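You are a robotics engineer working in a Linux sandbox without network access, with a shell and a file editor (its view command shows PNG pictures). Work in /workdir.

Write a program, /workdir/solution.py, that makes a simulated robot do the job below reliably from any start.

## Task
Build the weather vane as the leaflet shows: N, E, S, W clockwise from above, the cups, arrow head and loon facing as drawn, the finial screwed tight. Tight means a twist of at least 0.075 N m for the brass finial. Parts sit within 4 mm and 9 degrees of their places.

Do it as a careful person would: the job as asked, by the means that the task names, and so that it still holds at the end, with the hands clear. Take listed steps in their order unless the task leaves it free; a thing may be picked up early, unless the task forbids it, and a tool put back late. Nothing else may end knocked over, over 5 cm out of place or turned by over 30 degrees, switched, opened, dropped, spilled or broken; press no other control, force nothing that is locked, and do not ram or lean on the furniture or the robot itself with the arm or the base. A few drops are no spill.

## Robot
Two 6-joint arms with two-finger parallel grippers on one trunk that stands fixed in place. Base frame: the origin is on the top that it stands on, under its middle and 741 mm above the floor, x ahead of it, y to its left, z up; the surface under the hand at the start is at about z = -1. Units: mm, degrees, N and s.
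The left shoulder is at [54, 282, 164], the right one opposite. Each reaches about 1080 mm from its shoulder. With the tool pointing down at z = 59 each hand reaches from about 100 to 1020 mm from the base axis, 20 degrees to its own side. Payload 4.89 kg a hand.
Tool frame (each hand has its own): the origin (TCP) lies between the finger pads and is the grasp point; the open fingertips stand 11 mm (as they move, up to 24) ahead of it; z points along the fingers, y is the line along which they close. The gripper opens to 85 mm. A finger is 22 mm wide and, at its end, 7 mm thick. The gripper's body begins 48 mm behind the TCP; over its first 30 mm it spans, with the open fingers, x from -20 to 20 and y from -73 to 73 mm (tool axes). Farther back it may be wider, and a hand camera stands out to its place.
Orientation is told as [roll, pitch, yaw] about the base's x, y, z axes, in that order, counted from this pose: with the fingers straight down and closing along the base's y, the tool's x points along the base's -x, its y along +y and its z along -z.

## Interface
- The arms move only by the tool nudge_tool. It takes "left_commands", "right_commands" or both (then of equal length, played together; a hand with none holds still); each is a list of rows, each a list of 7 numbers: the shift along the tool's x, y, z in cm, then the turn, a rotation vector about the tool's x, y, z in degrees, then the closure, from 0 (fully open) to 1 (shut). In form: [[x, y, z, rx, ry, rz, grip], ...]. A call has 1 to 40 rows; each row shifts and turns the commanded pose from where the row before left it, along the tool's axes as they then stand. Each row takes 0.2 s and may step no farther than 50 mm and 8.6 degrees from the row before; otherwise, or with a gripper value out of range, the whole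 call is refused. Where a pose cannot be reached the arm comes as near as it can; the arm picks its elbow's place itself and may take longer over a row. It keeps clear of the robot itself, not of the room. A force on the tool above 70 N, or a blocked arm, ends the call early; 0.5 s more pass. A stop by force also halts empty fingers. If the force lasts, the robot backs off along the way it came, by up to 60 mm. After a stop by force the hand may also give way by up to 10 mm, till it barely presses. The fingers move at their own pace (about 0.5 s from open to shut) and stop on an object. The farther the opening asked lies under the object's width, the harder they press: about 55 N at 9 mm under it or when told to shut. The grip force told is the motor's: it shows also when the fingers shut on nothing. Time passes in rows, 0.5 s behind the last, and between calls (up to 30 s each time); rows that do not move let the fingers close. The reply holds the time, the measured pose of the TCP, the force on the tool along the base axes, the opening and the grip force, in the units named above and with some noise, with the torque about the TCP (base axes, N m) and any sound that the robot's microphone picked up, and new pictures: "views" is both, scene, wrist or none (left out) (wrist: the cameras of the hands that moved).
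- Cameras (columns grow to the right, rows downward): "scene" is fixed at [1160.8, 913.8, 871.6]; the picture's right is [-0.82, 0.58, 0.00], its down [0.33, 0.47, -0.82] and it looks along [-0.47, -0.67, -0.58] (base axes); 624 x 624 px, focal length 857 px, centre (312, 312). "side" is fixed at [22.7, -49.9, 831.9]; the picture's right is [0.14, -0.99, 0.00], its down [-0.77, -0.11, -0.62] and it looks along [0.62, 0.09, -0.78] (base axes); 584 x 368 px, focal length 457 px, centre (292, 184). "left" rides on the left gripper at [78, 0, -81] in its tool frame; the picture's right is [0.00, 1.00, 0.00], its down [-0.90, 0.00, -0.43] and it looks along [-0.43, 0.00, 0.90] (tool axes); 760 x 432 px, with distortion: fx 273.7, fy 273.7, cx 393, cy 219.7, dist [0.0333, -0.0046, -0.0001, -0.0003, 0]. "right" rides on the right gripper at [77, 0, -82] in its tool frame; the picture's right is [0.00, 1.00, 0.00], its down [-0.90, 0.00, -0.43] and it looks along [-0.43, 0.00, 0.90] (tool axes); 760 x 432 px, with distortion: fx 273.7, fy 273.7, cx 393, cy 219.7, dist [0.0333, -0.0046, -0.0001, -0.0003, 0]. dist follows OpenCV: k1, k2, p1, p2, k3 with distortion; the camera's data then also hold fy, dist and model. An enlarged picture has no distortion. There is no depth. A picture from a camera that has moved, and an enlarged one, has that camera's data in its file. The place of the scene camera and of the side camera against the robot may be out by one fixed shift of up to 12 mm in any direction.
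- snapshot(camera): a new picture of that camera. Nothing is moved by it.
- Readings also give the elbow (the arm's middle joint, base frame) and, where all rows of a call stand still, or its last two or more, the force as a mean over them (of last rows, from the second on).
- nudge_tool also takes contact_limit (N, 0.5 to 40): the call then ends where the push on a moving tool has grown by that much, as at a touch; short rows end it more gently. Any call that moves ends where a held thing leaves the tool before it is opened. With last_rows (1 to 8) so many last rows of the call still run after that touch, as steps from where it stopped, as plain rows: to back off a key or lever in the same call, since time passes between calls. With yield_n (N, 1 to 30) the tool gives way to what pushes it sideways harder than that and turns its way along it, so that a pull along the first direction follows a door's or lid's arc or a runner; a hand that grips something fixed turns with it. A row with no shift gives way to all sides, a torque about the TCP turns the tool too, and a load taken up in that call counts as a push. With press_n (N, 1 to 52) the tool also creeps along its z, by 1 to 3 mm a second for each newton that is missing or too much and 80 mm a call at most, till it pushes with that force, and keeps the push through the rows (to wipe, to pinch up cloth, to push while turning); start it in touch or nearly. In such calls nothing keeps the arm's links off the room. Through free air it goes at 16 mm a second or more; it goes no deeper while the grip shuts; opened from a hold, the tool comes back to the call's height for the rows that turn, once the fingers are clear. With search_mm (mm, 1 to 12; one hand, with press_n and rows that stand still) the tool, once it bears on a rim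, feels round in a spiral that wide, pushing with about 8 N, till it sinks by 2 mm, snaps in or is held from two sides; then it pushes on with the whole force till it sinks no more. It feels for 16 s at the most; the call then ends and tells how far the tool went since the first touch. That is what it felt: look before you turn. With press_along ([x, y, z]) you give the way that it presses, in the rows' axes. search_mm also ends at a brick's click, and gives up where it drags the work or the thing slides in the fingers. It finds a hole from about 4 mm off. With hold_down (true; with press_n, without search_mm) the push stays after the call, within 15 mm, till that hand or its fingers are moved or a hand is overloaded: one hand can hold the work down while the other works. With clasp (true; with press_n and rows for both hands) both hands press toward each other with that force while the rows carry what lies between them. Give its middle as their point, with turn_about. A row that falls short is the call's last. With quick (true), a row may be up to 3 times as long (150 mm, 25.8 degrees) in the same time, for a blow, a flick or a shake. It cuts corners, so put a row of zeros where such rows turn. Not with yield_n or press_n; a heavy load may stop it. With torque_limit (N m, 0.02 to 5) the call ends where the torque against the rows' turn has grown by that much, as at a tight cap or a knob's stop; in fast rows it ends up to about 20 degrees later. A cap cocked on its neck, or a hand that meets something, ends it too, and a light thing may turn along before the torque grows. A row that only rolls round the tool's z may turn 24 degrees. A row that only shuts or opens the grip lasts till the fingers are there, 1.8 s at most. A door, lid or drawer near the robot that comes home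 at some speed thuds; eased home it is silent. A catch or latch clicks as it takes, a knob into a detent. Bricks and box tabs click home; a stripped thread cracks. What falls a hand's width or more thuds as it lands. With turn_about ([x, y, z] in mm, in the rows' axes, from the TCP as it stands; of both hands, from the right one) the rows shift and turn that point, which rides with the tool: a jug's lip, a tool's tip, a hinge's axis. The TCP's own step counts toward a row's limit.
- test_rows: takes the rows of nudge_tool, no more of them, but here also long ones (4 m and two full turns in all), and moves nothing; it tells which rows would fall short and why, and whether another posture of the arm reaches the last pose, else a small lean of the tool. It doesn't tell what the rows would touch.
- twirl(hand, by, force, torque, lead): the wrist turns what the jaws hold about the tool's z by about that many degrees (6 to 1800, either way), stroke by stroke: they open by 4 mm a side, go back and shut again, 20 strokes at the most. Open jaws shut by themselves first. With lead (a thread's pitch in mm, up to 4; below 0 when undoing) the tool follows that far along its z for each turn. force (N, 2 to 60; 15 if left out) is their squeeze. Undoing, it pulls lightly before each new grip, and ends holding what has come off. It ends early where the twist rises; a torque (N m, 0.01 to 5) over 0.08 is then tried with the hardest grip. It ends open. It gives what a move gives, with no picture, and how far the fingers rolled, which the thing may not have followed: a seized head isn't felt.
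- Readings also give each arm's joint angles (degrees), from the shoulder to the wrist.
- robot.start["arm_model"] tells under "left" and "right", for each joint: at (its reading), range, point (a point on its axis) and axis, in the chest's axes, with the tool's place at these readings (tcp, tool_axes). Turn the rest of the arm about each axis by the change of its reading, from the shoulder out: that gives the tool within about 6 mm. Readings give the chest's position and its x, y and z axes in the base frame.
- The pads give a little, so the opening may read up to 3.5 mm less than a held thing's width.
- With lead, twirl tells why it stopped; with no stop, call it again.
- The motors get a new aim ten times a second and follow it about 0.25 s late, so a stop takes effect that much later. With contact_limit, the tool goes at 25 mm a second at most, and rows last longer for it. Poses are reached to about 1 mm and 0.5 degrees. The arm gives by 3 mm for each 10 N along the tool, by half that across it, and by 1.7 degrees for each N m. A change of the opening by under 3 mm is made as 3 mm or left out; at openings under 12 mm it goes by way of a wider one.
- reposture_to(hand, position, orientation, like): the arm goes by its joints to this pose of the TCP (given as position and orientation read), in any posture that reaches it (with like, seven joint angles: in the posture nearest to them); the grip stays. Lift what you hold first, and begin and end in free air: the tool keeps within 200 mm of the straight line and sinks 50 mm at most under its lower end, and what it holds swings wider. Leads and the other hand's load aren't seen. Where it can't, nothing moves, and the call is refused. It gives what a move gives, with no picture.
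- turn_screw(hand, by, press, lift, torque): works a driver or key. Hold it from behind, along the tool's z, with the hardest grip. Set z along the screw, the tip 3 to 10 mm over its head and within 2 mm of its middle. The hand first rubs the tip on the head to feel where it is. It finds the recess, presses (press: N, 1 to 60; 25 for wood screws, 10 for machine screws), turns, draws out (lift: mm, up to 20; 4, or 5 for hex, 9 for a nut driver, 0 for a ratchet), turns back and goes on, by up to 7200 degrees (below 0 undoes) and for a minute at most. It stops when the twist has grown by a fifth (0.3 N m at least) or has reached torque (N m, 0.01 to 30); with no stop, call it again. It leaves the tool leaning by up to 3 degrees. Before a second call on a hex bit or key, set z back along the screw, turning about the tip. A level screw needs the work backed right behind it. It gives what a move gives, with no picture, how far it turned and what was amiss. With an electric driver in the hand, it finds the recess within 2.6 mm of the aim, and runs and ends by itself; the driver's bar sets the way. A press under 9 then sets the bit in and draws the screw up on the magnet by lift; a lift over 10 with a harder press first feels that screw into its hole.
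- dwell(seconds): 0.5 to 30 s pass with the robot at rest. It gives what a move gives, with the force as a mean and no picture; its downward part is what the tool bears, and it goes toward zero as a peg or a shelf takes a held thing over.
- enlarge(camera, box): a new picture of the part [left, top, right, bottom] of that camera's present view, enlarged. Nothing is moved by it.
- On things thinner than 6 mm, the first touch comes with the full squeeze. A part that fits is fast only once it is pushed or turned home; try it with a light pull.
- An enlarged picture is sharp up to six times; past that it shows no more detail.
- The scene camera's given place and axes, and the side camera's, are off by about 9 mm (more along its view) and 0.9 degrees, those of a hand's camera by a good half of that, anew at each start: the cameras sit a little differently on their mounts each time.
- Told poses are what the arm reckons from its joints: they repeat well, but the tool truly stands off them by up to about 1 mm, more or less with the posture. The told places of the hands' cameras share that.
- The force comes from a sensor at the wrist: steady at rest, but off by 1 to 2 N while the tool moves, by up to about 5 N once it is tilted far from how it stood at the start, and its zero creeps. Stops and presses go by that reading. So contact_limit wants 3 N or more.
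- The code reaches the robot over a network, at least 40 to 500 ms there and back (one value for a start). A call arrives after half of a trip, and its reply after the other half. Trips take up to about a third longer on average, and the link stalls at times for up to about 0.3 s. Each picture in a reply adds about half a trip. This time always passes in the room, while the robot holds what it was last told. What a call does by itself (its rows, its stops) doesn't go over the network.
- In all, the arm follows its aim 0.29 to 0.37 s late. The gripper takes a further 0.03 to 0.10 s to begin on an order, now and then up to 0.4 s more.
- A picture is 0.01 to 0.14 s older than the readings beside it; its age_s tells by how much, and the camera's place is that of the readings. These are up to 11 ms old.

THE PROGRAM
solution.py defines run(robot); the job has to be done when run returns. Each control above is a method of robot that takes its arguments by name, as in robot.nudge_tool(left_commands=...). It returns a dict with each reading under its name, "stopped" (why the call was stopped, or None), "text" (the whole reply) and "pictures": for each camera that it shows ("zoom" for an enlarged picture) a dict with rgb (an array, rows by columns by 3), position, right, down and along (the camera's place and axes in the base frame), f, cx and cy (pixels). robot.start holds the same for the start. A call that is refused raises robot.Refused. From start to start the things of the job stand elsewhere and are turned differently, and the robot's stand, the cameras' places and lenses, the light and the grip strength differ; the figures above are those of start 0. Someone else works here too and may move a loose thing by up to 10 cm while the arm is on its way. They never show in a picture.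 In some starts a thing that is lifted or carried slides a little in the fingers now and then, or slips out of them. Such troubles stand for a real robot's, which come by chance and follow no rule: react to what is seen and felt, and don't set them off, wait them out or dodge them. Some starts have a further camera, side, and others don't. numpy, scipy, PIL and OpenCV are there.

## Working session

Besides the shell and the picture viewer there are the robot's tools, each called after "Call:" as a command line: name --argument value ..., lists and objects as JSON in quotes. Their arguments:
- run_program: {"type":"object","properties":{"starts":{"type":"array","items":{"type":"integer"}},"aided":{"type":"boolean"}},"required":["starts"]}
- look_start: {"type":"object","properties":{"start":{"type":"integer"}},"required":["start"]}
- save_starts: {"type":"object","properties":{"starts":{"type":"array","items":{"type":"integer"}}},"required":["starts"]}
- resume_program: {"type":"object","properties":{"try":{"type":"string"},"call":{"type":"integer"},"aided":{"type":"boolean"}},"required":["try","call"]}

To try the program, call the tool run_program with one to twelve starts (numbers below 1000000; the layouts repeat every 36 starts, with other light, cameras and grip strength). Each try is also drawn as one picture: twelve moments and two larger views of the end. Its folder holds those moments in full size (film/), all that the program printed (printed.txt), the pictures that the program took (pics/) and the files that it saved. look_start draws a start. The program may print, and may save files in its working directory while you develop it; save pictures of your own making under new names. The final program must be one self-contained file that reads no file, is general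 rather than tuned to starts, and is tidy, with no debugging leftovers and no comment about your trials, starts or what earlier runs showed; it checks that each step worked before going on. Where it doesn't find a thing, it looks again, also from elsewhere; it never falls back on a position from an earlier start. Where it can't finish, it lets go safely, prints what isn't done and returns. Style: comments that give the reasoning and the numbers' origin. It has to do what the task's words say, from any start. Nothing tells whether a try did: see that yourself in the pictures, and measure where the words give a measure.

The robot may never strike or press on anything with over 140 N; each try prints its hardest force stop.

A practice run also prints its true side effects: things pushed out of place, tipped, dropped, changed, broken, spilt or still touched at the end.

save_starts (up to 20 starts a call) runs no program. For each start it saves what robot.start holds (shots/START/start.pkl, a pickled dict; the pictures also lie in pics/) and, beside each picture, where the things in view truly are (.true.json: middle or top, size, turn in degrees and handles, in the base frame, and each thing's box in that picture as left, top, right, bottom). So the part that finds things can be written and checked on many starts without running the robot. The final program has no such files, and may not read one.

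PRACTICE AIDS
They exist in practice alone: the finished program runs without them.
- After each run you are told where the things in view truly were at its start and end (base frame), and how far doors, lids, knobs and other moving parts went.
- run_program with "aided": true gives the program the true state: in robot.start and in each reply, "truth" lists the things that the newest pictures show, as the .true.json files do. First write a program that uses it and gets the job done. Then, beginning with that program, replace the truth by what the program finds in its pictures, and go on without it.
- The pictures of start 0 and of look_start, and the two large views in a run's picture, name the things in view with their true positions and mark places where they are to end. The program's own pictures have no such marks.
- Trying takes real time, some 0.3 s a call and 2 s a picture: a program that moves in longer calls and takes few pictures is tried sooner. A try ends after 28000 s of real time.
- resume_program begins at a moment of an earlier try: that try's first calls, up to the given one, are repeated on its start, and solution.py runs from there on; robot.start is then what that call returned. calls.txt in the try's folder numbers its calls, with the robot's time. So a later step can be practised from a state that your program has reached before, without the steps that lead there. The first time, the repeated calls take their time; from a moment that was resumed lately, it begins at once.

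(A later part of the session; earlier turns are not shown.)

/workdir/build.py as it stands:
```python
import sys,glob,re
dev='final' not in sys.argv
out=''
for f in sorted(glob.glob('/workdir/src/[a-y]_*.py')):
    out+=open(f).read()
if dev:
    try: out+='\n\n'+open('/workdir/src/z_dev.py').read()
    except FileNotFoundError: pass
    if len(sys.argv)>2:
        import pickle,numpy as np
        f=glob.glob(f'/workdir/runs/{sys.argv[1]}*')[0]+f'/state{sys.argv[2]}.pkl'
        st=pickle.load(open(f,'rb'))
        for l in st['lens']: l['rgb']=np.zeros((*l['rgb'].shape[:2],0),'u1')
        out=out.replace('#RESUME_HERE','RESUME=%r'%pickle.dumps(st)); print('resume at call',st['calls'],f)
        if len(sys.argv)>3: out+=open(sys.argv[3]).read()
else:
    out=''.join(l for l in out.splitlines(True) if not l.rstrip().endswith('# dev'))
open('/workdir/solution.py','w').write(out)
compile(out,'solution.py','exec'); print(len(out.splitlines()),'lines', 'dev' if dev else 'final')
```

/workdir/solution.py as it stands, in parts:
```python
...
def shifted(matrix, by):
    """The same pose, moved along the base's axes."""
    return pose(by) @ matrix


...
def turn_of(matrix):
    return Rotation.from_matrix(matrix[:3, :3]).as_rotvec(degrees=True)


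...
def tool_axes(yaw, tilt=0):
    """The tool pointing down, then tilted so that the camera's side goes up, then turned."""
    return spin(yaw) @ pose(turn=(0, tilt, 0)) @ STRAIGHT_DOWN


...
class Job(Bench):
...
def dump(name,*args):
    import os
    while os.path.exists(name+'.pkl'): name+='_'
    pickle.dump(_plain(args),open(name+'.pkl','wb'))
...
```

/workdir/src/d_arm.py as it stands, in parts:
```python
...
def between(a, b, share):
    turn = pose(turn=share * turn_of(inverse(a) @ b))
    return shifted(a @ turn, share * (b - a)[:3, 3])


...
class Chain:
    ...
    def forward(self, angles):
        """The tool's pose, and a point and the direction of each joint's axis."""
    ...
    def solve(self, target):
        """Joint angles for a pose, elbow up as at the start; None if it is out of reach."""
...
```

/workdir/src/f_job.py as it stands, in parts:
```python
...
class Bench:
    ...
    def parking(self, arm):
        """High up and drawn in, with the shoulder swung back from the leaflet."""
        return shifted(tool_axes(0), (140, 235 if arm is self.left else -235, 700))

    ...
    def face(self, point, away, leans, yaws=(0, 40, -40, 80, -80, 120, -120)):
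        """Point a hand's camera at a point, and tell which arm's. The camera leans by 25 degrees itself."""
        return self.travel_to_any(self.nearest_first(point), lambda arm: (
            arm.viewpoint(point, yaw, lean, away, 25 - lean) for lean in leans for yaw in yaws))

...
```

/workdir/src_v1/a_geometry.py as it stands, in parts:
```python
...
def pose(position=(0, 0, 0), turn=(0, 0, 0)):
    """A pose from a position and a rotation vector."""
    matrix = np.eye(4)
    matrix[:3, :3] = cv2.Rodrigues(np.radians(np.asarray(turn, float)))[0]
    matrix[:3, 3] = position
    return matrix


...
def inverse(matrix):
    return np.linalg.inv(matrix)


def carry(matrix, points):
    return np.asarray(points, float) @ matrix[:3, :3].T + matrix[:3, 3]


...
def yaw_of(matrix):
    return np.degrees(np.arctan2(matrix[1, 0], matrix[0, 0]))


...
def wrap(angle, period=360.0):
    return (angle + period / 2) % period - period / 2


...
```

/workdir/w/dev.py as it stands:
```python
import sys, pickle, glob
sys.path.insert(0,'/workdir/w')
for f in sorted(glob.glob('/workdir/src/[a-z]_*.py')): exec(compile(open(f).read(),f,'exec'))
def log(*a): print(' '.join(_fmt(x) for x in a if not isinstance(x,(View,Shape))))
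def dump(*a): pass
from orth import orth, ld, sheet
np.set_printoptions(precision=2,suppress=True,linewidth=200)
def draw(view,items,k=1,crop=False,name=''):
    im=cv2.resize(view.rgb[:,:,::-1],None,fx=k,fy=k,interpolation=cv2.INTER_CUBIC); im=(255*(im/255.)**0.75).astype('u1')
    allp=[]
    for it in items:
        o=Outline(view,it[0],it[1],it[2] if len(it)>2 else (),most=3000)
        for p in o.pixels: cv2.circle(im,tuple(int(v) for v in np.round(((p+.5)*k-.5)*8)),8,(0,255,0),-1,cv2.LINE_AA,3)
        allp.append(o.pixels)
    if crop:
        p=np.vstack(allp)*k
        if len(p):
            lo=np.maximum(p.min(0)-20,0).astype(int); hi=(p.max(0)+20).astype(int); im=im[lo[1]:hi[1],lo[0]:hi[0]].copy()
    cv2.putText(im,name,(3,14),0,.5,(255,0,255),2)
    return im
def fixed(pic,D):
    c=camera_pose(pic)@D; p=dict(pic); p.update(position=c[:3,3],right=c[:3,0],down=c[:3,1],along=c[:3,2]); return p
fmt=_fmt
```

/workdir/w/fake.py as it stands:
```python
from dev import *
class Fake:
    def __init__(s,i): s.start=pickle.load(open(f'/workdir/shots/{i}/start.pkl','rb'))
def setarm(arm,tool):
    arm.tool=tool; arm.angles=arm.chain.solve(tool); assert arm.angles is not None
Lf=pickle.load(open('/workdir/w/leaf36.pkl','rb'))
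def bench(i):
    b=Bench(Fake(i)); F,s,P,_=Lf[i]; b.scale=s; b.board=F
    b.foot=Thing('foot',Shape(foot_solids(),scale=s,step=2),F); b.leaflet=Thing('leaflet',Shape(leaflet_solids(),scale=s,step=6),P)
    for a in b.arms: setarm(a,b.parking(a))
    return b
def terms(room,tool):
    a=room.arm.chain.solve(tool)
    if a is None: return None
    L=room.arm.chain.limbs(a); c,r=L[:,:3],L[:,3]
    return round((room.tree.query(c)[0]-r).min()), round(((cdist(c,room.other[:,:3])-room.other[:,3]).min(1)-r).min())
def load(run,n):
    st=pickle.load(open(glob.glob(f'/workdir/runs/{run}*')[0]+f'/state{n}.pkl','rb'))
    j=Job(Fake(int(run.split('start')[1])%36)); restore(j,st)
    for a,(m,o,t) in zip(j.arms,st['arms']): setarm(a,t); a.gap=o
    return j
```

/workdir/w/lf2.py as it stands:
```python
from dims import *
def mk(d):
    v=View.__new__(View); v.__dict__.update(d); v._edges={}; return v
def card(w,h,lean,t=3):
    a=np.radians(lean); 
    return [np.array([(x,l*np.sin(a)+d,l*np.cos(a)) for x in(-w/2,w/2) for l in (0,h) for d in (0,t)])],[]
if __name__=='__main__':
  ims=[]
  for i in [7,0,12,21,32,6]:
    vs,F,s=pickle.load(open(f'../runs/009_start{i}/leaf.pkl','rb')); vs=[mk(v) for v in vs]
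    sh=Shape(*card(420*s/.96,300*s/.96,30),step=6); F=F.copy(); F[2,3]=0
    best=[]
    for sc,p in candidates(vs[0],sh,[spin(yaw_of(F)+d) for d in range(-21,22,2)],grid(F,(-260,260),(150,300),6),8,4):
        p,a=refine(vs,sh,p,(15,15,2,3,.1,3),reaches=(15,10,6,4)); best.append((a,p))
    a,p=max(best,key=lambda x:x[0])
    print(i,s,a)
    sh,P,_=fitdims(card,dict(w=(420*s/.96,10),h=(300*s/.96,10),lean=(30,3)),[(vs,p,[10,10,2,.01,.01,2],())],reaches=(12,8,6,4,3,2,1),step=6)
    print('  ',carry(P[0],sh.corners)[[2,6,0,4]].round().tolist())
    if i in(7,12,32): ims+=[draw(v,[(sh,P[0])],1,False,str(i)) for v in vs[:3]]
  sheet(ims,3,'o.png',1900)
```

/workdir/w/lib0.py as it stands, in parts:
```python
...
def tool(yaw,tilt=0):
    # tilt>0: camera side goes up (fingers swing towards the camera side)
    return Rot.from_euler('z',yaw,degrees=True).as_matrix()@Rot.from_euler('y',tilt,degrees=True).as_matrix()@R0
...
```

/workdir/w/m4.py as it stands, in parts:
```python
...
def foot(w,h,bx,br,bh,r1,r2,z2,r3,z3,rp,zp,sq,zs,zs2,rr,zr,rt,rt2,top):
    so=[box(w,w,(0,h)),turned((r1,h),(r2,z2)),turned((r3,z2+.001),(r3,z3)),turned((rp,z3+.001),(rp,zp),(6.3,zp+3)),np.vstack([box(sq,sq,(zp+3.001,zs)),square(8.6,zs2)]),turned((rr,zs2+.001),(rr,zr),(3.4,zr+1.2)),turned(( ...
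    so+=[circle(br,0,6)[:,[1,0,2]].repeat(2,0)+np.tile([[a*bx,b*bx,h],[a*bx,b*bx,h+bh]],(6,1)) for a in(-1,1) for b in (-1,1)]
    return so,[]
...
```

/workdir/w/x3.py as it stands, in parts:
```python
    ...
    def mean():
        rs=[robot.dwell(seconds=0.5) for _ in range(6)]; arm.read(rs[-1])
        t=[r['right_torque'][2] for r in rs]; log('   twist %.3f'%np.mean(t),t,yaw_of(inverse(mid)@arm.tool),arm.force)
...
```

```bash
cd /workdir && tail -8 runs/021_start38/log.txt | cut -c1-200; echo; sed -n 26,45p runs/021_start57/log.txt | cut -c1-200; echo; sed -n 80,135p runs/021_start68/log.txt | cut -c1-170; echo ...; sed -n 280,345p runs/021_start68/log.txt | cut -c1-170
```

```text
found ring 0.95 (284.8 -69.3 7.8 |0.0 -0.0 -75.5)
found arrow 0.90 (196.4 -156.8 13.8 |-0.0 0.0 -0.2)
found cup 0.90 (382.5 -69.2 13.8 |-0.0 -0.0 0.3)
found finial 0.89 (-136.9 -82.7 0.0 |0.0 0.0 -75.9)
found E 0.73 (-376.3 -155.9 13.8 |-0.0 -0.0 -0.3)
found N 0.71 (-375.6 0.3 13.8 |0.0 -0.0 0.7)
found S 0.71 (-376.4 -77.7 13.8 |0.0 0.0 -0.7)
found W 0.67 (-375.7 78.4 13.8 |0.0 -0.0 0.6)

letter [0.42 0.42 0.40 0.84] #6
== call 51 t 118.80 cpu 29.73 wall 117.56
room right 109.27 138.48
plan skirt right tilts 50.00 50.00 pinch [-7.0, 0.0, 19.13]
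  see skirt 0.97 (0.5 -0.3 0.0 |-0.0 0.0 -0.2) #7
  shut 26.20 28.54 (0.0 0.2 -0.3 |-0.0 0.0 -0.1) [0.1, -0.9, 2.9]
   stop: stopped in row 6 (right hand): the held thing left the tool; the commanded pose is now the measured one
!! the right arm was stopped: stopped in row 6 (right hand): the held thing left the tool; the commanded pose is now the measured one
== call 59 t 137.00 cpu 32.65 wall 133.83
!! lost at (-185.1 -126.4 124.9 |-0.0 -0.3 4.2) .0
right_joint angles: [-7.3, 30.6, 0.0, 79.9, 64.5, 67.3, 20.0]
right_elbow: [275.1, -440.0, 529.9]
chest position: [-0.0, -0.1, 164.0]
chest axes: [[1.0, 0.0, 0.0], [0.0, 1.0, 0.0], [0.0, 0.0, 1.0]]
!! the skirt is not to be seen
== call 64 t 144.80 cpu 33.16 wall 139.40
!! the skirt is not to be seen
== call 69 t 152.10 cpu 33.65 wall 144.16

== call 165 t 283.00 cpu 38.10 wall 278.73
room right 70.17 81.97
plan E right tilts 0.00 0.37 pinch [0.0, 0.0, 11.3]
  see E 0.90 (0.0 0.2 0.0 |-0.0 0.0 0.2) #25
  shut 5.60 5.54 (-0.4 -0.0 -0.4 |0.2 -0.3 -0.0) [0.3, -0.5, 0.2]
  see foot 0.88 (-0.5 0.5 -0.0 |0.0 0.0 -0.0) #26
  see cross 0.88 (0.6 -0.8 0.2 |0.2 0.3 -0.0) #27
  held 0.72 (0.3 -0.0 -0.0 |0.1 -0.1 -0.5) 5.60 #28
  free 0.81 (0.5 0.2 -0.5 |0.4 -0.5 -2.1) #29
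!! slid
  down 5.54 (0.2 -0.2 5.7 |-0.2 0.1 -0.1) [0.2, -0.9, 0.5] 5.60
  down 5 (-0.0 -0.1 4.4 |-0.2 0.1 -0.1) [0.0, -0.7, -0.4] 5.60
  down -1.50 (0.1 0.0 -0.7 |-0.2 0.1 -0.1) [0.6, -0.5, 0.5] 5.60
  see cross 0.94 (-0.1 0.3 0.1 |-0.0 -0.2 -0.1) #30
  see E 0.93 (0.4 0.0 0.1 |-0.2 -0.2 -2.0) #31
== call 196 t 323.30 cpu 39.63 wall 320.45
room right 70.17 81.97
plan S right tilts 0.00 0.13 pinch [0.0, 0.0, 11.3]
  see S 0.90 (0.3 -0.2 0.0 |-0.0 0.0 0.4) #32
  shut 5.60 5.54 (0.3 0.1 1.2 |0.5 -0.0 -0.1) [-0.4, -0.8, -0.1]
  see foot 0.93 (0.1 -0.0 -0.0 |-0.0 -0.1 -0.1) #33
  see cross 0.92 (-0.1 -0.1 0.5 |0.4 -0.0 0.0) #34
  held 0.75 (-0.1 -0.2 -0.2 |-0.1 -0.1 0.1) 5.60 #35
  free 0.80 (0.9 -0.2 -1.5 |-0.3 -0.3 -0.1)
  down 5.54 (0.4 0.9 5.7 |0.3 -0.2 -0.1) [-0.2, -0.9, -0.1] 5.60
  down 5 (0.4 0.9 5.7 |0.3 -0.2 -0.1) [-0.3, -0.8, 0.0] 5.60
  down -1.50 (0.5 1.0 -1.8 |0.2 -0.2 -0.1) [0.0, -1.2, 0.1] 5.60
  see cross 0.95 (0.1 0.0 -0.4 |-0.1 -0.1 0.5) #36
  see S 0.94 (-0.3 0.3 0.1 |-0.1 -0.3 -0.2) #37
== call 226 t 370.70 cpu 42.47 wall 379.51
room right 70.17 81.97
plan W right tilts 0.00 0.26 pinch [0.0, 0.0, 11.3]
  see W 0.91 (0.1 -0.3 0.0 |-0.0 -0.0 0.2) #38
  shut 5.60 5.54 (-0.1 -0.6 -0.6 |-0.1 -0.5 0.0) [0.1, -0.9, -0.4]
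   stop: stopped in row 1 (right hand): the held thing left the tool; the commanded pose is now the measured one
!! the right arm was stopped: stopped in row 1 (right hand): the held thing left the tool; the commanded pose is now the measured one
== call 238 t 392.60 cpu 43.22 wall 395.18
!! lost at (-355.3 73.3 43.1 |0.2 -0.4 1.1) 76.6
right_joint angles: [-6.0, -7.7, 0.0, 139.2, 131.5, 90.1, 86.6]
right_elbow: [4.0, -406.9, 584.9]
chest position: [0.0, 0.0, 164.1]
chest axes: [[1.0, 0.0, 0.0], [0.0, 1.0, 0.0], [0.0, 0.0, 1.0]]
found W 0.57 (-338.4 -86.5 13.1 |-0.0 -0.0 -84.8)
letter [0.06] #39
room right 70.17 81.97
plan W right tilts 0.00 0.26 pinch [-0.0, 0.0, 11.3]
  see W 0.03 (-0.4 1.6 0.0 |0.0 0.0 1.6) #40
!! the W is no longer where it was
== call 248 t 408.10 cpu 44.37 wall 408.24
found W 0.75 (-356.2 74.1 13.1 |0.0 -0.0 -0.2)
letter [0.86] #41
room right 70.17 81.97
plan W right tilts 0.00 0.26 pinch [0.0, 0.0, 11.3]
  see W 0.91 (0.1 -0.7 0.0 |-0.0 -0.0 0.2) #42
  shut 5.60 5.54 (-0.3 -0.4 0.2 |0.0 0.2 0.3) [-0.1, -1.3, -0.2]
  see foot 0.93 (0.2 0.2 -0.0 |0.0 -0.0 -0.2) #43
...
   stop: touch
leaflet 0.78 (277.7 140.4 0.8 |-0.0 0.1 90.7) #99
plan finial right tilts 0.00 0.03 pinch [0.0, 0.0, 21.03]
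  see finial 0.84 (-0.2 -0.3 0.0 |-0.0 -0.0 -0.3) #100
  shut 23.60 22.52 (-0.2 0.0 -0.4 |-0.0 0.1 0.1) [1.0, -0.5, -1.0]
  see foot 0.96 (0.2 0.2 0.0 |-0.0 -0.0 -0.1) #101
  held 0.88 (-0.2 -0.1 -0.1 |-0.0 -0.0 0.0) 23.60 #102
  free 0.88 (-0.2 -0.0 -0.1 |-0.0 -0.3 0.1)
   stop: touch
  down 2.31 (0.3 -0.2 9.2 |0.0 -0.0 -0.3) [0.8, -0.6, -0.8] 23.60
  stroke (-0.6 -0.0 0.4 |-0.1 -0.0 34.8) [0.2, -1.6, 6.6] 0.04 22.80
  stroke (-0.2 0.4 3.0 |0.2 0.0 35.0) [-0.1, -1.7, 5.8] 0.03 23.20
  stroke (-0.4 0.3 3.3 |0.2 -0.1 35.3) [0.1, -1.2, 3.6] 0.05 23.20
  stroke (0.1 0.5 2.2 |0.1 -0.1 35.0) [-0.2, -0.8, 5.7] 0.02 22.80
  stroke (0.4 0.8 3.0 |-0.2 -0.2 34.9) [-1.6, -2.1, 6.7] 0.05 23.20
  stroke (0.0 -0.8 2.8 |-0.2 0.3 35.0) [-2.7, -4.2, 5.7] 0.02 23.20
  stroke (-0.4 -1.0 3.0 |0.1 0.1 35.0) [3.9, 1.5, 4.9] 0.03 22.80
  stroke (-0.3 -0.7 2.8 |0.1 -0.3 35.1) [4.8, -0.3, 4.4] 0.02 23.20
  stroke (-0.2 0.0 3.4 |0.1 -0.2 35.0) [4.8, -1.6, 4.6] 0.04 23.20
  stroke (-0.1 0.1 3.5 |-0.1 0.0 35.1) [3.8, -1.7, 6.9] 0.04 22.80
  stroke (0.2 0.6 3.3 |0.1 0.0 34.8) [4.6, -0.4, 4.5] 0.03 23.20
  stroke (0.1 0.2 2.6 |0.1 -0.1 35.2) [2.7, 1.0, 4.3] 0.03 23.20
  stroke (0.8 0.3 3.7 |0.1 -0.1 35.0) [-0.1, -1.1, 5.2] 0.04 22.80
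  stroke (-0.5 -0.3 2.8 |0.1 -0.1 35.3) [3.2, -0.3, 4.9] 0.03 23.60
  stroke (-0.1 0.2 3.2 |-0.2 -0.1 34.9) [3.6, -1.6, 4.8] 0.03 23.20
  stroke (-0.1 0.5 3.6 |-0.2 0.1 34.8) [3.8, -1.5, 5.2] 0.04 22.80
  stroke (-0.1 0.2 3.0 |0.1 0.2 35.1) [0.9, -1.6, 5.1] 0.02 23.60
  stroke (0.3 0.4 3.3 |0.1 0.0 34.8) [0.5, -1.8, 5.7] 0.04 23.20
  stroke (0.5 0.4 2.5 |0.0 0.0 35.3) [0.3, -0.7, 3.2] 0.03 22.80
  stroke (-0.2 0.1 2.8 |-0.0 -0.1 35.0) [-0.6, -1.7, 5.3] 0.03 23.60
  stroke (-0.1 -0.2 3.1 |0.1 -0.1 35.1) [-0.8, -0.8, 5.8] 0.03 23.20
  stroke (-0.2 0.0 2.2 |0.2 -0.1 35.2) [1.5, -2.8, 3.1] 0.03 23.20
  stroke (-0.5 -0.2 3.3 |-0.3 -0.1 35.0) [2.9, 1.0, 5.2] 0.03 23.60
  stroke (0.3 0.1 2.4 |0.0 0.0 35.0) [2.8, 1.2, 2.8] 0.02 23.20
  stroke (0.4 0.1 2.3 |-0.1 0.0 34.9) [0.5, -0.5, 3.6] 0.02 23.20
  stroke (0.4 0.2 2.7 |0.1 0.2 35.0) [0.2, -1.5, 6.1] 0.02 23.60
  stroke (0.3 0.5 3.1 |0.1 0.1 35.2) [0.6, -0.3, 4.1] 0.02 23.20
  stroke (-0.1 0.2 2.2 |0.1 -0.1 34.9) [0.2, -1.3, 5.9] 0.02 23.20
  stroke (-0.1 0.1 2.4 |0.0 -0.2 35.2) [0.7, -1.1, 3.7] 0.02 23.60
  stroke (-0.3 -0.0 2.6 |0.1 -0.2 34.8) [0.5, -0.4, 4.0] 0.02 23.20
  stroke (-0.4 -0.2 2.8 |-0.2 -0.1 35.3) [-0.4, -1.5, 5.6] 0.03 23.20
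  stroke (-0.2 0.0 2.7 |-0.2 0.0 34.9) [0.0, -0.9, 3.9] 0.02 23.60
  stroke (0.2 0.4 3.0 |0.1 0.2 35.0) [0.7, -0.5, 4.0] 0.04 23.20
  stroke (-0.1 0.0 3.3 |0.1 0.1 34.7) [0.3, -0.6, 4.2] 0.04 23.20
  stroke (-0.2 0.0 2.3 |-0.1 0.1 35.1) [0.1, -1.0, 6.0] 0.03 23.60
  stroke (-0.3 0.1 2.7 |0.1 -0.3 35.0) [0.9, -0.3, 4.4] 0.03 23.20
   stop: stopped in row 4 (right hand): the torque grew by the amount asked; the commanded pose is now the measured one
  stroke (-0.2 -0.1 2.7 |-0.1 -0.1 -23.0) [1.2, -0.2, -0.3] -0.04 23.20
  step -21.83 0.08
  step -20.23 0.08
  step -18.93 0.09
  step -17.13 0.10
  step -15.83 0.09
  step -14.33 0.09
  step -13.03 0.08
  step -11.23 0.09
  step -9.93 0.08
  step -9.03 0.49
  twist 0.35
  see finial 0.84 (0.9 -0.1 0.1 |0.0 0.5 -0.4) #103
```

View /workdir/runs/021_start68/film.png

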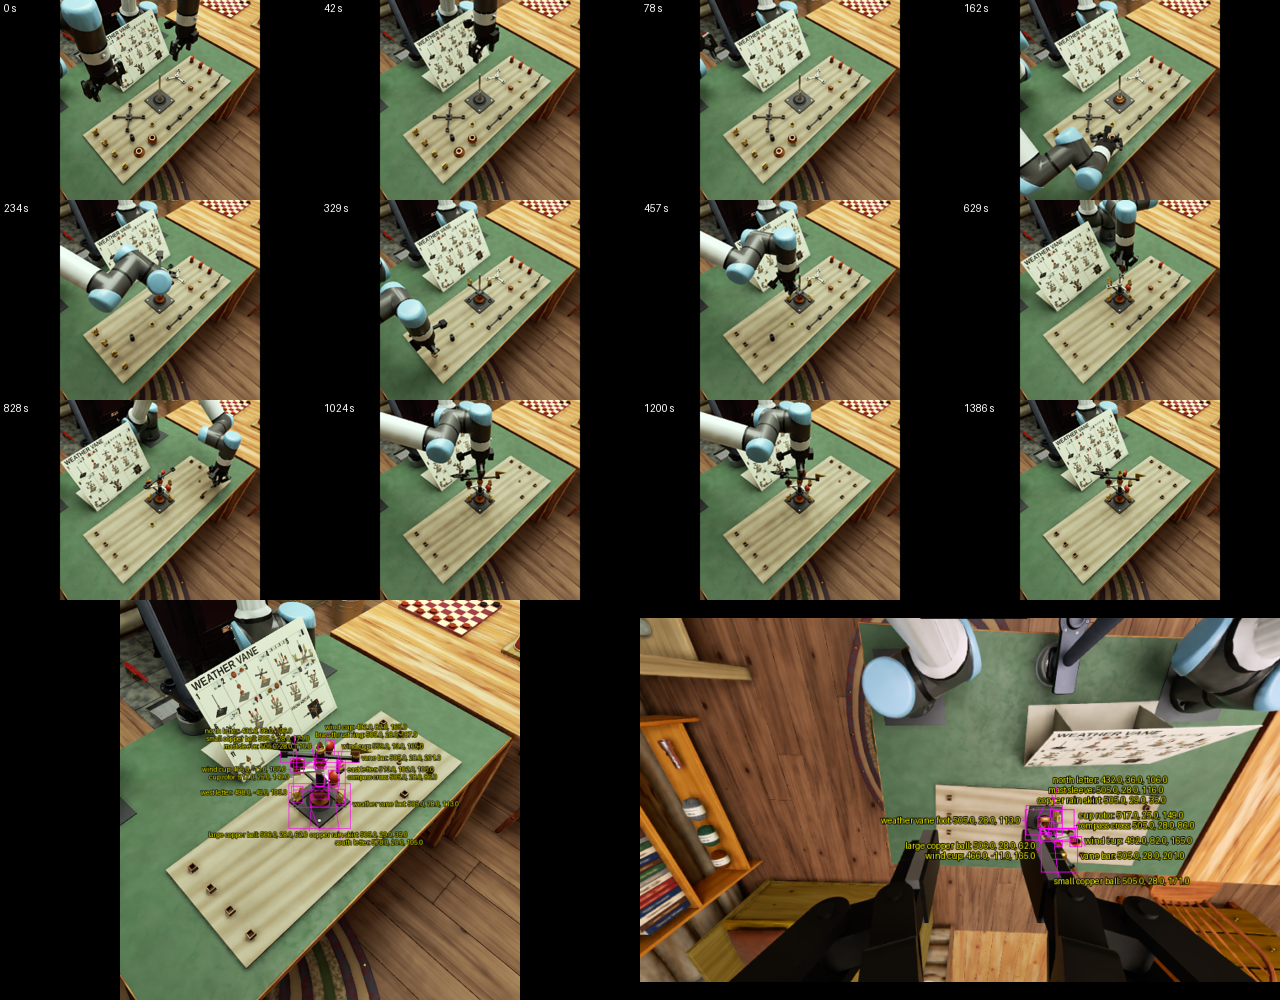

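```bash
cd /workdir
tail -4 runs/021_start38/calls.txt; ls runs/021_start38 runs/021_start38/film; head -8 runs/021_start38/log.txt | cut -c1-200
```

```text
41 88.7 s enlarge
42 92.2 s nudge_tool
43 92.5 s enlarge
44 120.4 s nudge_tool
runs/021_start38:
calls.txt
film
film.png
log.txt
pics
printed.txt
solution.py
survey.pkl
v001.jpg
v001.pkl
v002.jpg
v002.pkl

runs/021_start38/film:
00_0s.png
01_10s.png
02_24s.png
03_34s.png
04_43s.png
05_50s.png
06_64s.png
07_73s.png
08_79s.png
09_85s.png
10_120s.png
11_121s.png
leaflet 0.99 (285.1 -5.5 -10.8 |-0.5 0.1 73.0) #1
cal [0.9, 0.93, 0.9, 0.86, 0.98] [444.62 -130.53 7.02 75.80 0.97 1.77 0.76 -16.67 0.41 0.10 -0.04]
leaflet 0.90 (285.1 -5.4 1.9 |0.1 0.0 72.9) #2
cal [0.91, 0.9, 0.89, 0.94, 0.89] [445.26 -129.97 6.88 75.81 0.97 -3.84 -1.26 -1.99 -0.10 -0.20 -0.06]
found bar 0.93 (-0.2 -156.1 -0.0 |-0.0 -0.0 0.0)
found rotor 0.92 (206.5 53.7 0.0 |0.0 0.0 29.9)
found loon 0.94 (323.9 -157.0 13.8 |-0.0 -0.0 -0.1)
found sleeve 0.98 (-263.9 -73.1 -0.0 |0.0 -0.0 -75.7)
```

View /workdir/runs/021_start38/film.png

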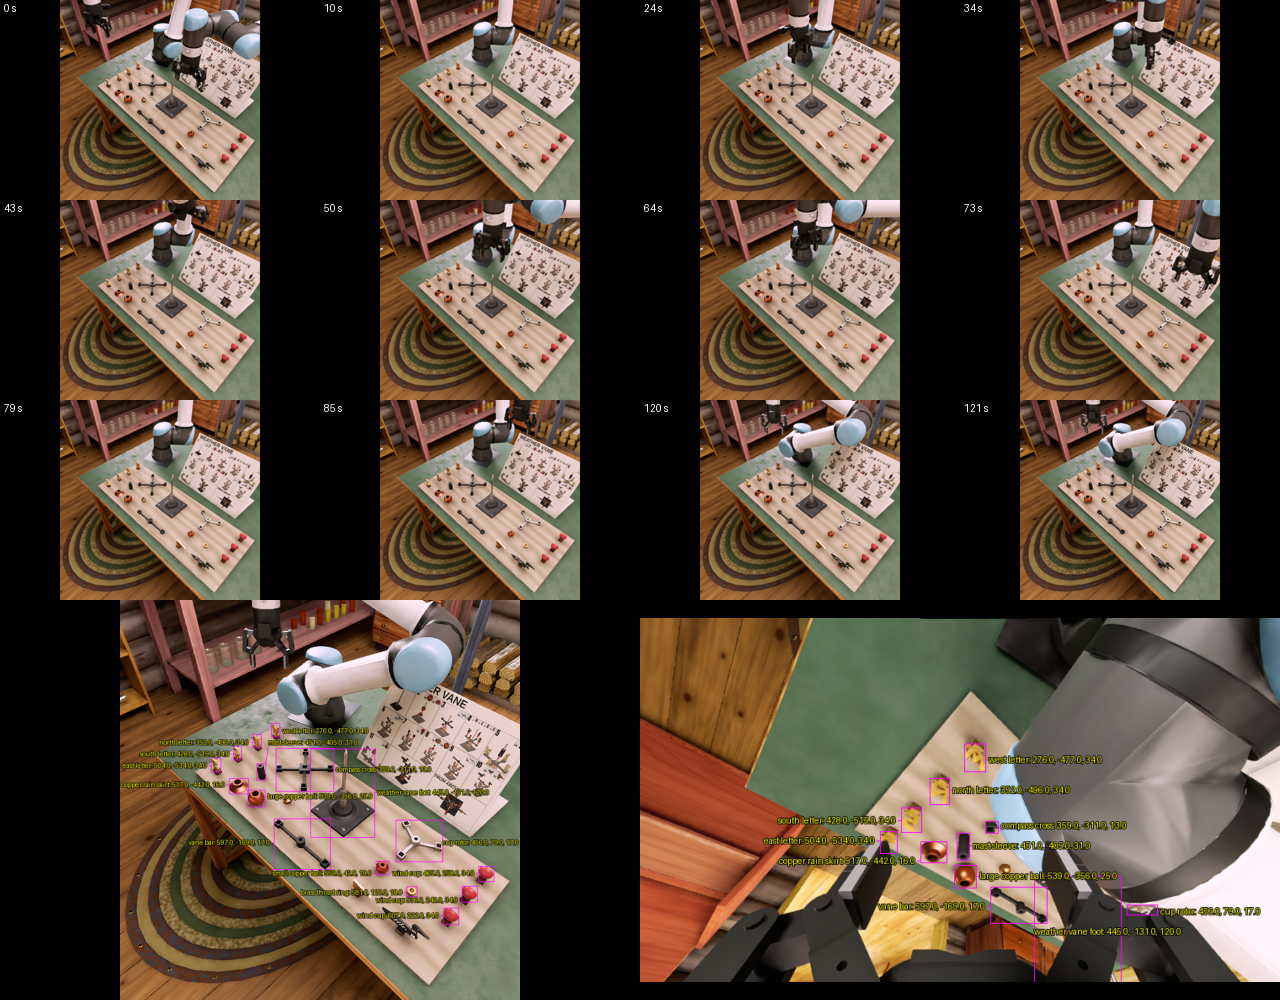

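```bash
cd /workdir/w && cat > t10.py <<'E'
from fake import *
from lf2 import mk
tiles,F,s=pickle.load(open(f'../runs/021_start38/survey.pkl','rb')); tiles=[(mk(v),sp) for v,sp in tiles]
b=bench(2); b.board=b.foot.place=F; b.scale=s
arm=b.right; setarm(arm,tiles[-1][0].told@inverse(arm.mount))
print(arm.chain.range, arm.chain.at, arm.chain.points, arm.chain.axes)
def go(*path,**k):
    ps=[arm.tool,*path]
    for a,c in zip(ps,ps[1:]):
        for t in np.linspace(0,1,8):
            T=between(a,c,t); q=arm.chain.solve(T); P=arm.chain.forward(q)[1]
            print(fmt(T),q,np.linalg.norm((P[3]-P[0])[:2]).round(),np.linalg.norm((carry(T,(0,0,-242))-P[0])[:2]).round())
arm.go=go
L=F@pose((-375.6,0.3,13.8))
front = yaw_of(L) - 90
yaws = sorted((wrap(front + turn) for turn in (0, 180, 30, -30, 150, -150)), key=abs)
b.face(carry(L, (0, 0, 20)), 220, (50, 40), yaws)
print('park',arm.chain.solve(b.parking(arm)))
E
python3 t10.py; grep -h "falls short\|fall short\|would" -r ../runs/*/printed.txt | head -5
```

```text
[[-170.  170.]
 [ -95.  112.]
 [   2.  164.]
 [ -66.  273.]
 [-170.  170.]
 [-175.  175.]] [-20.61  -9.88 104.23  94.41  90.   -20.56] [[  59.8 -420.1  164. ]
 [ 108.4 -290.9  164. ]
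 [  -6.  -387.9  582.7]
 [ 359.9 -525.4  553. ]
 [ 404.6 -406.6  553. ]
 [ 498.3 -441.8  453.1]] [[ 0.    0.    1.  ]
 [ 0.35  0.94  0.  ]
 [ 0.35  0.94  0.  ]
 [-0.35 -0.94  0.  ]
 [-0.94  0.35 -0.  ]
 [ 0.   -0.   -1.  ]]
(195.8 -483.6 361.6 |179.9 -0.1 -140.1) [ -87.61  -57.83  114.85   57.03   90.14 -127.51] 32.0 151.0
(209.2 -487.8 330.1 |-179.4 3.4 -143.5) [ -88.25  -58.91  119.79   59.4    86.84 -124.8 ] 23.0 155.0
(222.5 -492.0 298.5 |-179.0 7.0 -146.8) [ -88.92  -59.93  124.76   61.98   83.5  -122.2 ] 15.0 160.0
(235.8 -496.1 266.9 |-178.7 10.6 -150.2) [ -89.59  -60.83  129.78   64.82   80.11 -119.65] 9.0 164.0
(249.1 -500.3 235.3 |-178.7 14.2 -153.6) [ -90.19  -61.58  134.86   68.     76.68 -117.08] 7.0 168.0
(262.5 -504.5 203.7 |-178.9 17.8 -157.0) [ -90.71  -62.07  140.     71.64   73.2  -114.45] 11.0 172.0
(275.8 -508.7 172.1 |-179.3 21.4 -160.5) [ -91.1   -62.17  145.23   75.95   69.68 -111.69] 15.0 175.0
(289.1 -512.8 140.5 |-180.0 25.0 -164.2) [ -91.49  -61.61  150.51   81.02   66.19 -108.95] 19.0 178.0
park [ 24.97 -13.04  34.98  21.96  89.99  24.98]
```

```bash
cd /workdir && python3 build.py && cat >> solution.py <<'E'

def run(robot):
    job=Job(robot)
    for arm in job.arms:
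        arm.go(shifted(arm.tool, (0, 0, 450 - arm.tool[2, 3])), job.parking(arm), speed=240)
    rng=np.random.default_rng(0); out=[]
    for arm in job.arms:
        sg=1 if arm is job.left else -1
        arm.go(shifted(tool_axes(0),(480,sg*350,350)))
        n=0
        while n<260:
            T=shifted(tool_axes(rng.uniform(-180,180),rng.choice([0,0,-25,-45,30,50,60])),(rng.uniform(150,520),sg*rng.uniform(150,620),rng.uniform(20,420)))
            q=arm.chain.solve(T)
            if q is None or abs(q[5]-arm.angles[5])>165: continue
            if q[1]>-15 and q[2]<125 and rng.random()<0.8: continue
            n+=1
            ps=[between(arm.tool,T,t) for t in np.linspace(0,1,7)]
            rows=[[*map(float,np.r_[s[:3,3]/10,turn_of(s)]),0.8] for s in (inverse(a)@b for a,b in zip(ps,ps[1:]))]
            t0=_time.time()
            r=robot.test_rows(**{arm.side+'_commands':rows})
            out.append((arm.side,ps,{k:v for k,v in r.items() if k!='pictures'},_time.time()-t0))
        arm.go(job.parking(arm))
    pickle.dump(out,open('probe.pkl','wb'))
E
```

```text
1552 lines dev
```

Call:
run_program --starts '[2]' --aided true

```text
start 2: the program ran to its end; ended at 82 s after 526 calls; force stops 0; side effects: none; picture: runs/022_start2/film.png
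truly, at the start (base frame, mm): weather vane foot middle [445.0, -131.0, 120.0], turned 76.0 degrees; copper rain skirt middle [517.0, -442.0, 16.0], turned 76.0 degrees; large copper ball middle [539.0, -356.0, 25.0], turned 76.0 degrees; compass cross middle [359.0, -311.0, 13.0], turned 121.0 degrees; mast sleeve middle [451.0, -405.0, 31.0], turned 76.0 degrees; cup rotor middle [456.0, 79.0, 17.0], turned 76.0 degrees; small copper ball middle [559.0, 42.0, 19.0], turned 76.0 degrees; brass thrust ring middle [581.0, 128.0, 18.0], turned 76.0 degrees; vane bar middle [597.0, -169.0, 17.0], turned 76.0 degrees; north letter middle [352.0, -496.0, 34.0], turned 76.0 degrees; east letter middle [504.0, -534.0, 34.0], turned 76.0 degrees; south letter middle [428.0, -515.0, 34.0], turned 76.0 degrees; west letter middle [276.0, -477.0, 34.0], turned 76.0 degrees; wind cup middle [465.0, 258.0, 34.0], turned 76.0 degrees; wind cup middle [536.0, 240.0, 34.0], turned 76.0 degrees; wind cup middle [607.0, 222.0, 34.0], turned 76.0 degrees
truly, at the end (base frame, mm): weather vane foot middle [445.0, -131.0, 120.0], turned 76.0 degrees; copper rain skirt middle [517.0, -442.0, 16.0], turned 76.0 degrees; large copper ball middle [539.0, -356.0, 25.0], turned 76.0 degrees; compass cross middle [359.0, -311.0, 13.0], turned 121.0 degrees; mast sleeve middle [451.0, -405.0, 31.0], turned 76.0 degrees; cup rotor middle [456.0, 79.0, 17.0], turned 76.0 degrees; small copper ball middle [559.0, 42.0, 19.0], turned 76.0 degrees; brass thrust ring middle [581.0, 128.0, 18.0], turned 76.0 degrees; vane bar middle [597.0, -169.0, 17.0], turned 76.0 degrees; north letter middle [352.0, -496.0, 34.0], turned 76.0 degrees; east letter middle [504.0, -534.0, 34.0], turned 76.0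 degrees; south letter middle [428.0, -515.0, 34.0], turned 76.0 degrees; west letter middle [276.0, -477.0, 34.0], turned 76.0 degrees; wind cup middle [465.0, 258.0, 34.0], turned 76.0 degrees; wind cup middle [536.0, 240.0, 34.0], turned 76.0 degrees; wind cup middle [607.0, 222.0, 34.0], turned 76.0 degrees
```

```bash
cd /workdir/w && cat > t11.py <<'E'
from fake import *
import collections,re
out=pickle.load(open(glob.glob('../runs/022*/probe.pkl')[0],'rb')); b=bench(2)
print(np.mean([o[3] for o in out]),out[0][2])
c=collections.Counter(re.sub(r'-?[\d.]+','#',o[2]['text'])[:260] for o in out)
for k,v in c.most_common(12): print(v,k)
print([o[2] for o in out if len(o[2]['text'])>200][:2])
E
python3 t11.py
```

```text
0.10742642008341276 {'stopped': None, 'text': 'every row is in reach', 'every row is in reach': '', 'truth': [{'name': 'weather vane foot', 'centre': [445.0, -131.0, 120.0], 'size': [127.0, 127.0, 228.0], 'yaw': 76.0, 'tilt': 0, 'foot_top_z': [6.0, 234.0]}, {'name': 'copper rain skirt', 'centre': [517.0, -442.0, 16.0], 'size': [55.0, 55.0, 20.0], 'yaw': 76.0, 'tilt': 0, 'foot_top_z': [6.0, 26.0]}, {'name': 'large copper ball', 'centre': [539.0, -356.0, 25.0], 'size': [47.0, 47.0, 37.0], 'yaw': 76.0, 'tilt': 0, 'foot_top_z': [6.0, 43.0]}, {'name': 'compass cross', 'centre': [359.0, -311.0, 13.0], 'size': [174.0, 174.0, 14.0], 'yaw': 121.0, 'tilt': 0, 'foot_top_z': [6.0, 20.0]}, {'name': 'mast sleeve', 'centre': [451.0, -405.0, 31.0], 'size': [22.0, 22.0, 49.0], 'yaw': 76.0, 'tilt': 0, 'foot_top_z': [6.0, 55.0]}, {'name': 'cup rotor', 'centre': [456.0, 79.0, 17.0], 'size': [126.0, 109.0, 22.0], 'yaw': 76.0, 'tilt': 0, 'foot_top_z': [6.0, 28.0]}, {'name': 'small copper ball', 'centre': [559.0, 42.0, 19.0], 'size': [31.0, 31.0, 25.0], 'yaw': 76.0, 'tilt':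 0, 'foot_top_z': [6.0, 32.0]}, {'name': 'brass thrust ring', 'centre': [581.0, 128.0, 18.0], 'size': [22.0, 22.0, 8.0], 'yaw': 76.0, 'tilt': 0, 'foot_top_z': [14.0, 22.0]}, {'name': 'vane bar', 'centre': [597.0, -169.0, 17.0], 'size': [194.0, 23.0, 22.0], 'yaw': 76.0, 'tilt': 0, 'foot_top_z': [6.0, 28.0]}, {'name': 'north letter', 'centre': [352.0, -496.0, 34.0], 'size': [29.0, 16.0, 52.0], 'yaw': 76.0, 'tilt': 0, 'foot_top_z': [8.0, 59.0]}, {'name': 'east letter', 'centre': [504.0, -534.0, 34.0], 'size': [29.0, 16.0, 52.0], 'yaw': 76.0, 'tilt': 0, 'foot_top_z': [8.0, 59.0]}, {'name': 'south letter', 'centre': [428.0, -515.0, 34.0], 'size': [29.0, 16.0, 52.0], 'yaw': 76.0, 'tilt': 0, 'foot_top_z': [8.0, 59.0]}, {'name': 'west letter', 'centre': [276.0, -477.0, 34.0], 'size': [33.0, 16.0, 52.0], 'yaw': 76.0, 'tilt': 0, 'foot_top_z': [8.0, 59.0]}, {'name': 'wind cup', 'centre': [465.0, 258.0, 34.0], 'size': [33.0, 20.0, 52.0], 'yaw': 76.0, 'tilt': 0, 'foot_top_z': [8.0, 60.0]}, {'name': 'wind cup', 'centre': [536.0, 240.0, 34.0], 'size': [33.0, 20.0, 52.0], 'yaw': 76.0, 'tilt': 0, 'foot_top_z': [8.0, 60.0]}, {'name': 'wind cup', 'centre': [607.0, 222.0, 34.0], 'size': [33.0, 20.0, 52.0], 'yaw': 76.0, 'tilt': 0, 'foot_top_z': [8.0, 60.0]}]}
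455 every row is in reach
18 right hand would fall short: row # (row #: the arm would meet the robot's body; short by # mm and # degrees; no clear posture reaches the last pose from here; it does with the tool turned by [#, #, #] degrees about the base axes)
15 left hand would fall short: row # (row #: the arm would meet the robot's body; short by # mm and # degrees; no clear posture reaches the last pose from here; it does with the tool turned by [#, #, #] degrees about the base axes)
5 right hand would fall short: row #, # (row #: the arm would meet the robot's body; short by # mm and # degrees; no clear posture reaches the last pose from here; it does with the tool turned by [#, #, #] degrees about the base axes)
4 right hand would fall short: row # (row #: joint # at its end (# is at the shoulder); short by # mm and # degrees; another posture of the arm reaches the last pose)
4 left hand would fall short: row # (row #: joint # at its end (# is at the shoulder); short by # mm and # degrees; another posture of the arm reaches the last pose)
3 right hand would fall short: row # (row #: the arm would meet the robot's body; short by # mm and # degrees; another posture of the arm reaches the last pose)
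3 left hand would fall short: row # (row #: the arm would meet the robot's body; short by # mm and # degrees; another posture of the arm reaches the last pose)
2 right hand would fall short: row # (row #: joint # at its end (# is at the shoulder); short by # mm and # degrees; no clear posture reaches the last pose from here; it does with the tool turned by [#, #, #] degrees about the base axes)
2 right hand would fall short: row #, # (row #: the arm would meet the robot's body; short by # mm and # degrees; no clear posture reaches the last pose from here)
2 left hand would fall short: row #, # (row #: the arm would meet the robot's body; short by # mm and # degrees; no clear posture reaches the last pose from here; it does with the tool turned by [#, #, #] degrees about the base axes)
1 right hand would fall short: row #, # (row #: joint # at its end (# is at the shoulder); short by # mm and # degrees; another posture of the arm reaches the last pose)
[{'stopped': None, 'text': "right hand would fall short: row 6 (row 6: the arm would meet the robot's body; short by 24.0 mm and 26.0 degrees; no clear posture reaches the last pose from here; it does with the tool turned by [-8.0, -5.0, -11.0] degrees about the base axes)", 'right hand would fall short': "row 6 (row 6: the arm would meet the robot's body; short by 24.0 mm and 26.0 degrees; no clear posture reaches the last pose from here; it does with the tool turned by [-8.0, -5.0, -11.0] degrees about the base axes)", 'truth': [{'name': 'weather vane foot', 'centre': [445.0, -131.0, 120.0], 'size': [127.0, 127.0, 228.0], 'yaw': 76.0, 'tilt': 0, 'foot_top_z': [6.0, 234.0]}, {'name': 'copper rain skirt', 'centre': [517.0, -442.0, 16.0], 'size': [55.0, 55.0, 20.0], 'yaw': 76.0, 'tilt': 0, 'foot_top_z': [6.0, 26.0]}, {'name':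 'large copper ball', 'centre': [539.0, -356.0, 25.0], 'size': [47.0, 47.0, 37.0], 'yaw': 76.0, 'tilt': 0, 'foot_top_z': [6.0, 43.0]}, {'name': 'compass cross', 'centre': [359.0, -311.0, 13.0], 'size': [174.0, 174.0, 14.0], 'yaw': 121.0, 'tilt': 0, 'foot_top_z': [6.0, 20.0]}, {'name': 'mast sleeve', 'centre': [451.0, -405.0, 31.0], 'size': [22.0, 22.0, 49.0], 'yaw': 76.0, 'tilt': 0, 'foot_top_z': [6.0, 55.0]}, {'name': 'cup rotor', 'centre': [456.0, 79.0, 17.0], 'size': [126.0, 109.0, 22.0], 'yaw': 76.0, 'tilt': 0, 'foot_top_z': [6.0, 28.0]}, {'name': 'small copper ball', 'centre': [559.0, 42.0, 19.0], 'size': [31.0, 31.0, 25.0], 'yaw': 76.0, 'tilt': 0, 'foot_top_z': [6.0, 32.0]}, {'name': 'brass thrust ring', 'centre': [581.0, 128.0, 18.0], 'size': [22.0, 22.0, 8.0], 'yaw': 76.0, 'tilt': 0, 'foot_top_z': [14.0, 22.0]}, {'name': 'vane bar', 'centre': [597.0, -169.0, 17.0], 'size': [194.0, 23.0, 22.0], 'yaw': 76.0, 'tilt': 0, 'foot_top_z': [6.0, 28.0]}, {'name': 'north letter', 'centre': [352.0, -496.0, 34.0], 'size': [29.0, 16.0, 52.0], 'yaw': 76.0, 'tilt': 0, 'foot_top_z': [8.0, 59.0]}, {'name': 'east letter', 'centre': [504.0, -534.0, 34.0], 'size': [29.0, 16.0, 52.0], 'yaw': 76.0, 'tilt': 0, 'foot_top_z': [8.0, 59.0]}, {'name': 'south letter', 'centre': [428.0, -515.0, 34.0], 'size': [29.0, 16.0, 52.0], 'yaw': 76.0, 'tilt': 0, 'foot_top_z': [8.0, 59.0]}, {'name': 'west letter', 'centre': [276.0, -477.0, 34.0], 'size': [33.0, 16.0, 52.0], 'yaw': 76.0, 'tilt': 0, 'foot_top_z': [8.0, 59.0]}, {'name': 'wind cup', 'centre': [465.0, 258.0, 34.0], 'size': [33.0, 20.0, 52.0], 'yaw': 76.0, 'tilt': 0, 'foot_top_z': [8.0, 60.0]}, {'name': 'wind cup', 'centre': [536.0, 240.0, 34.0], 'size': [33.0, 20.0, 52.0], 'yaw': 76.0, 'tilt': 0, 'foot_top_z': [8.0, 60.0]}, {'name': 'wind cup',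 'centre': [607.0, 222.0, 34.0], 'size': [33.0, 20.0, 52.0], 'yaw': 76.0, 'tilt': 0, 'foot_top_z': [8.0, 60.0]}]}, {'stopped': None, 'text': "right hand would fall short: row 5, 6 (row 5: the arm would meet the robot's body; short by 6.0 mm and 1.0 degrees; no clear posture reaches the last pose from here; it does with the tool turned by [-7.0, 14.0, 0.0] degrees about the base axes)", 'right hand would fall short': "row 5, 6 (row 5: the arm would meet the robot's body; short by 6.0 mm and 1.0 degrees; no clear posture reaches the last pose from here; it does with the tool turned by [-7.0, 14.0, 0.0] degrees about the base axes)", 'truth': [{'name': 'weather vane foot', 'centre': [445.0, -131.0, 120.0], 'size': [127.0, 127.0, 228.0], 'yaw': 76.0, 'tilt': 0, 'foot_top_z': [6.0, 234.0]}, {'name': 'copper rain skirt', 'centre': [517.0, -442.0, 16.0], 'size': [55.0, 55.0, 20.0], 'yaw': 76.0, 'tilt': 0, 'foot_top_z': [6.0, 26.0]}, {'name': 'large copper ball', 'centre': [539.0, -356.0, 25.0], 'size': [47.0, 47.0, 37.0], 'yaw': 76.0, 'tilt': 0, 'foot_top_z': [6.0, 43.0]}, {'name': 'compass cross', 'centre': [359.0, -311.0, 13.0], 'size': [174.0, 174.0, 14.0], 'yaw': 121.0, 'tilt': 0, 'foot_top_z': [6.0, 20.0]}, {'name': 'mast sleeve', 'centre': [451.0, -405.0, 31.0], 'size': [22.0, 22.0, 49.0], 'yaw': 76.0, 'tilt': 0, 'foot_top_z': [6.0, 55.0]}, {'name': 'cup rotor', 'centre': [456.0, 79.0, 17.0], 'size': [126.0, 109.0, 22.0], 'yaw': 76.0, 'tilt': 0, 'foot_top_z': [6.0, 28.0]}, {'name': 'small copper ball', 'centre': [559.0, 42.0, 19.0], 'size': [31.0, 31.0, 25.0], 'yaw': 76.0, 'tilt': 0, 'foot_top_z': [6.0, 32.0]}, {'name': 'brass thrust ring', 'centre': [581.0, 128.0, 18.0], 'size': [22.0, 22.0, 8.0], 'yaw': 76.0, 'tilt': 0, 'foot_top_z': [14.0, 22.0]}, {'name': 'vane bar',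 'centre': [597.0, -169.0, 17.0], 'size': [194.0, 23.0, 22.0], 'yaw': 76.0, 'tilt': 0, 'foot_top_z': [6.0, 28.0]}, {'name': 'north letter', 'centre': [352.0, -496.0, 34.0], 'size': [29.0, 16.0, 52.0], 'yaw': 76.0, 'tilt': 0, 'foot_top_z': [8.0, 59.0]}, {'name': 'east letter', 'centre': [504.0, -534.0, 34.0], 'size': [29.0, 16.0, 52.0], 'yaw': 76.0, 'tilt': 0, 'foot_top_z': [8.0, 59.0]}, {'name': 'south letter', 'centre': [428.0, -515.0, 34.0], 'size': [29.0, 16.0, 52.0], 'yaw': 76.0, 'tilt': 0, 'foot_top_z': [8.0, 59.0]}, {'name': 'west letter', 'centre': [276.0, -477.0, 34.0], 'size': [33.0, 16.0, 52.0], 'yaw': 76.0, 'tilt': 0, 'foot_top_z': [8.0, 59.0]}, {'name': 'wind cup', 'centre': [465.0, 258.0, 34.0], 'size': [33.0, 20.0, 52.0], 'yaw': 76.0, 'tilt': 0, 'foot_top_z': [8.0, 60.0]}, {'name': 'wind cup', 'centre': [536.0, 240.0, 34.0], 'size': [33.0, 20.0, 52.0], 'yaw': 76.0, 'tilt': 0, 'foot_top_z': [8.0, 60.0]}, {'name': 'wind cup', 'centre': [607.0, 222.0, 34.0], 'size': [33.0, 20.0, 52.0], 'yaw': 76.0, 'tilt': 0, 'foot_top_z': [8.0, 60.0]}]}]
```

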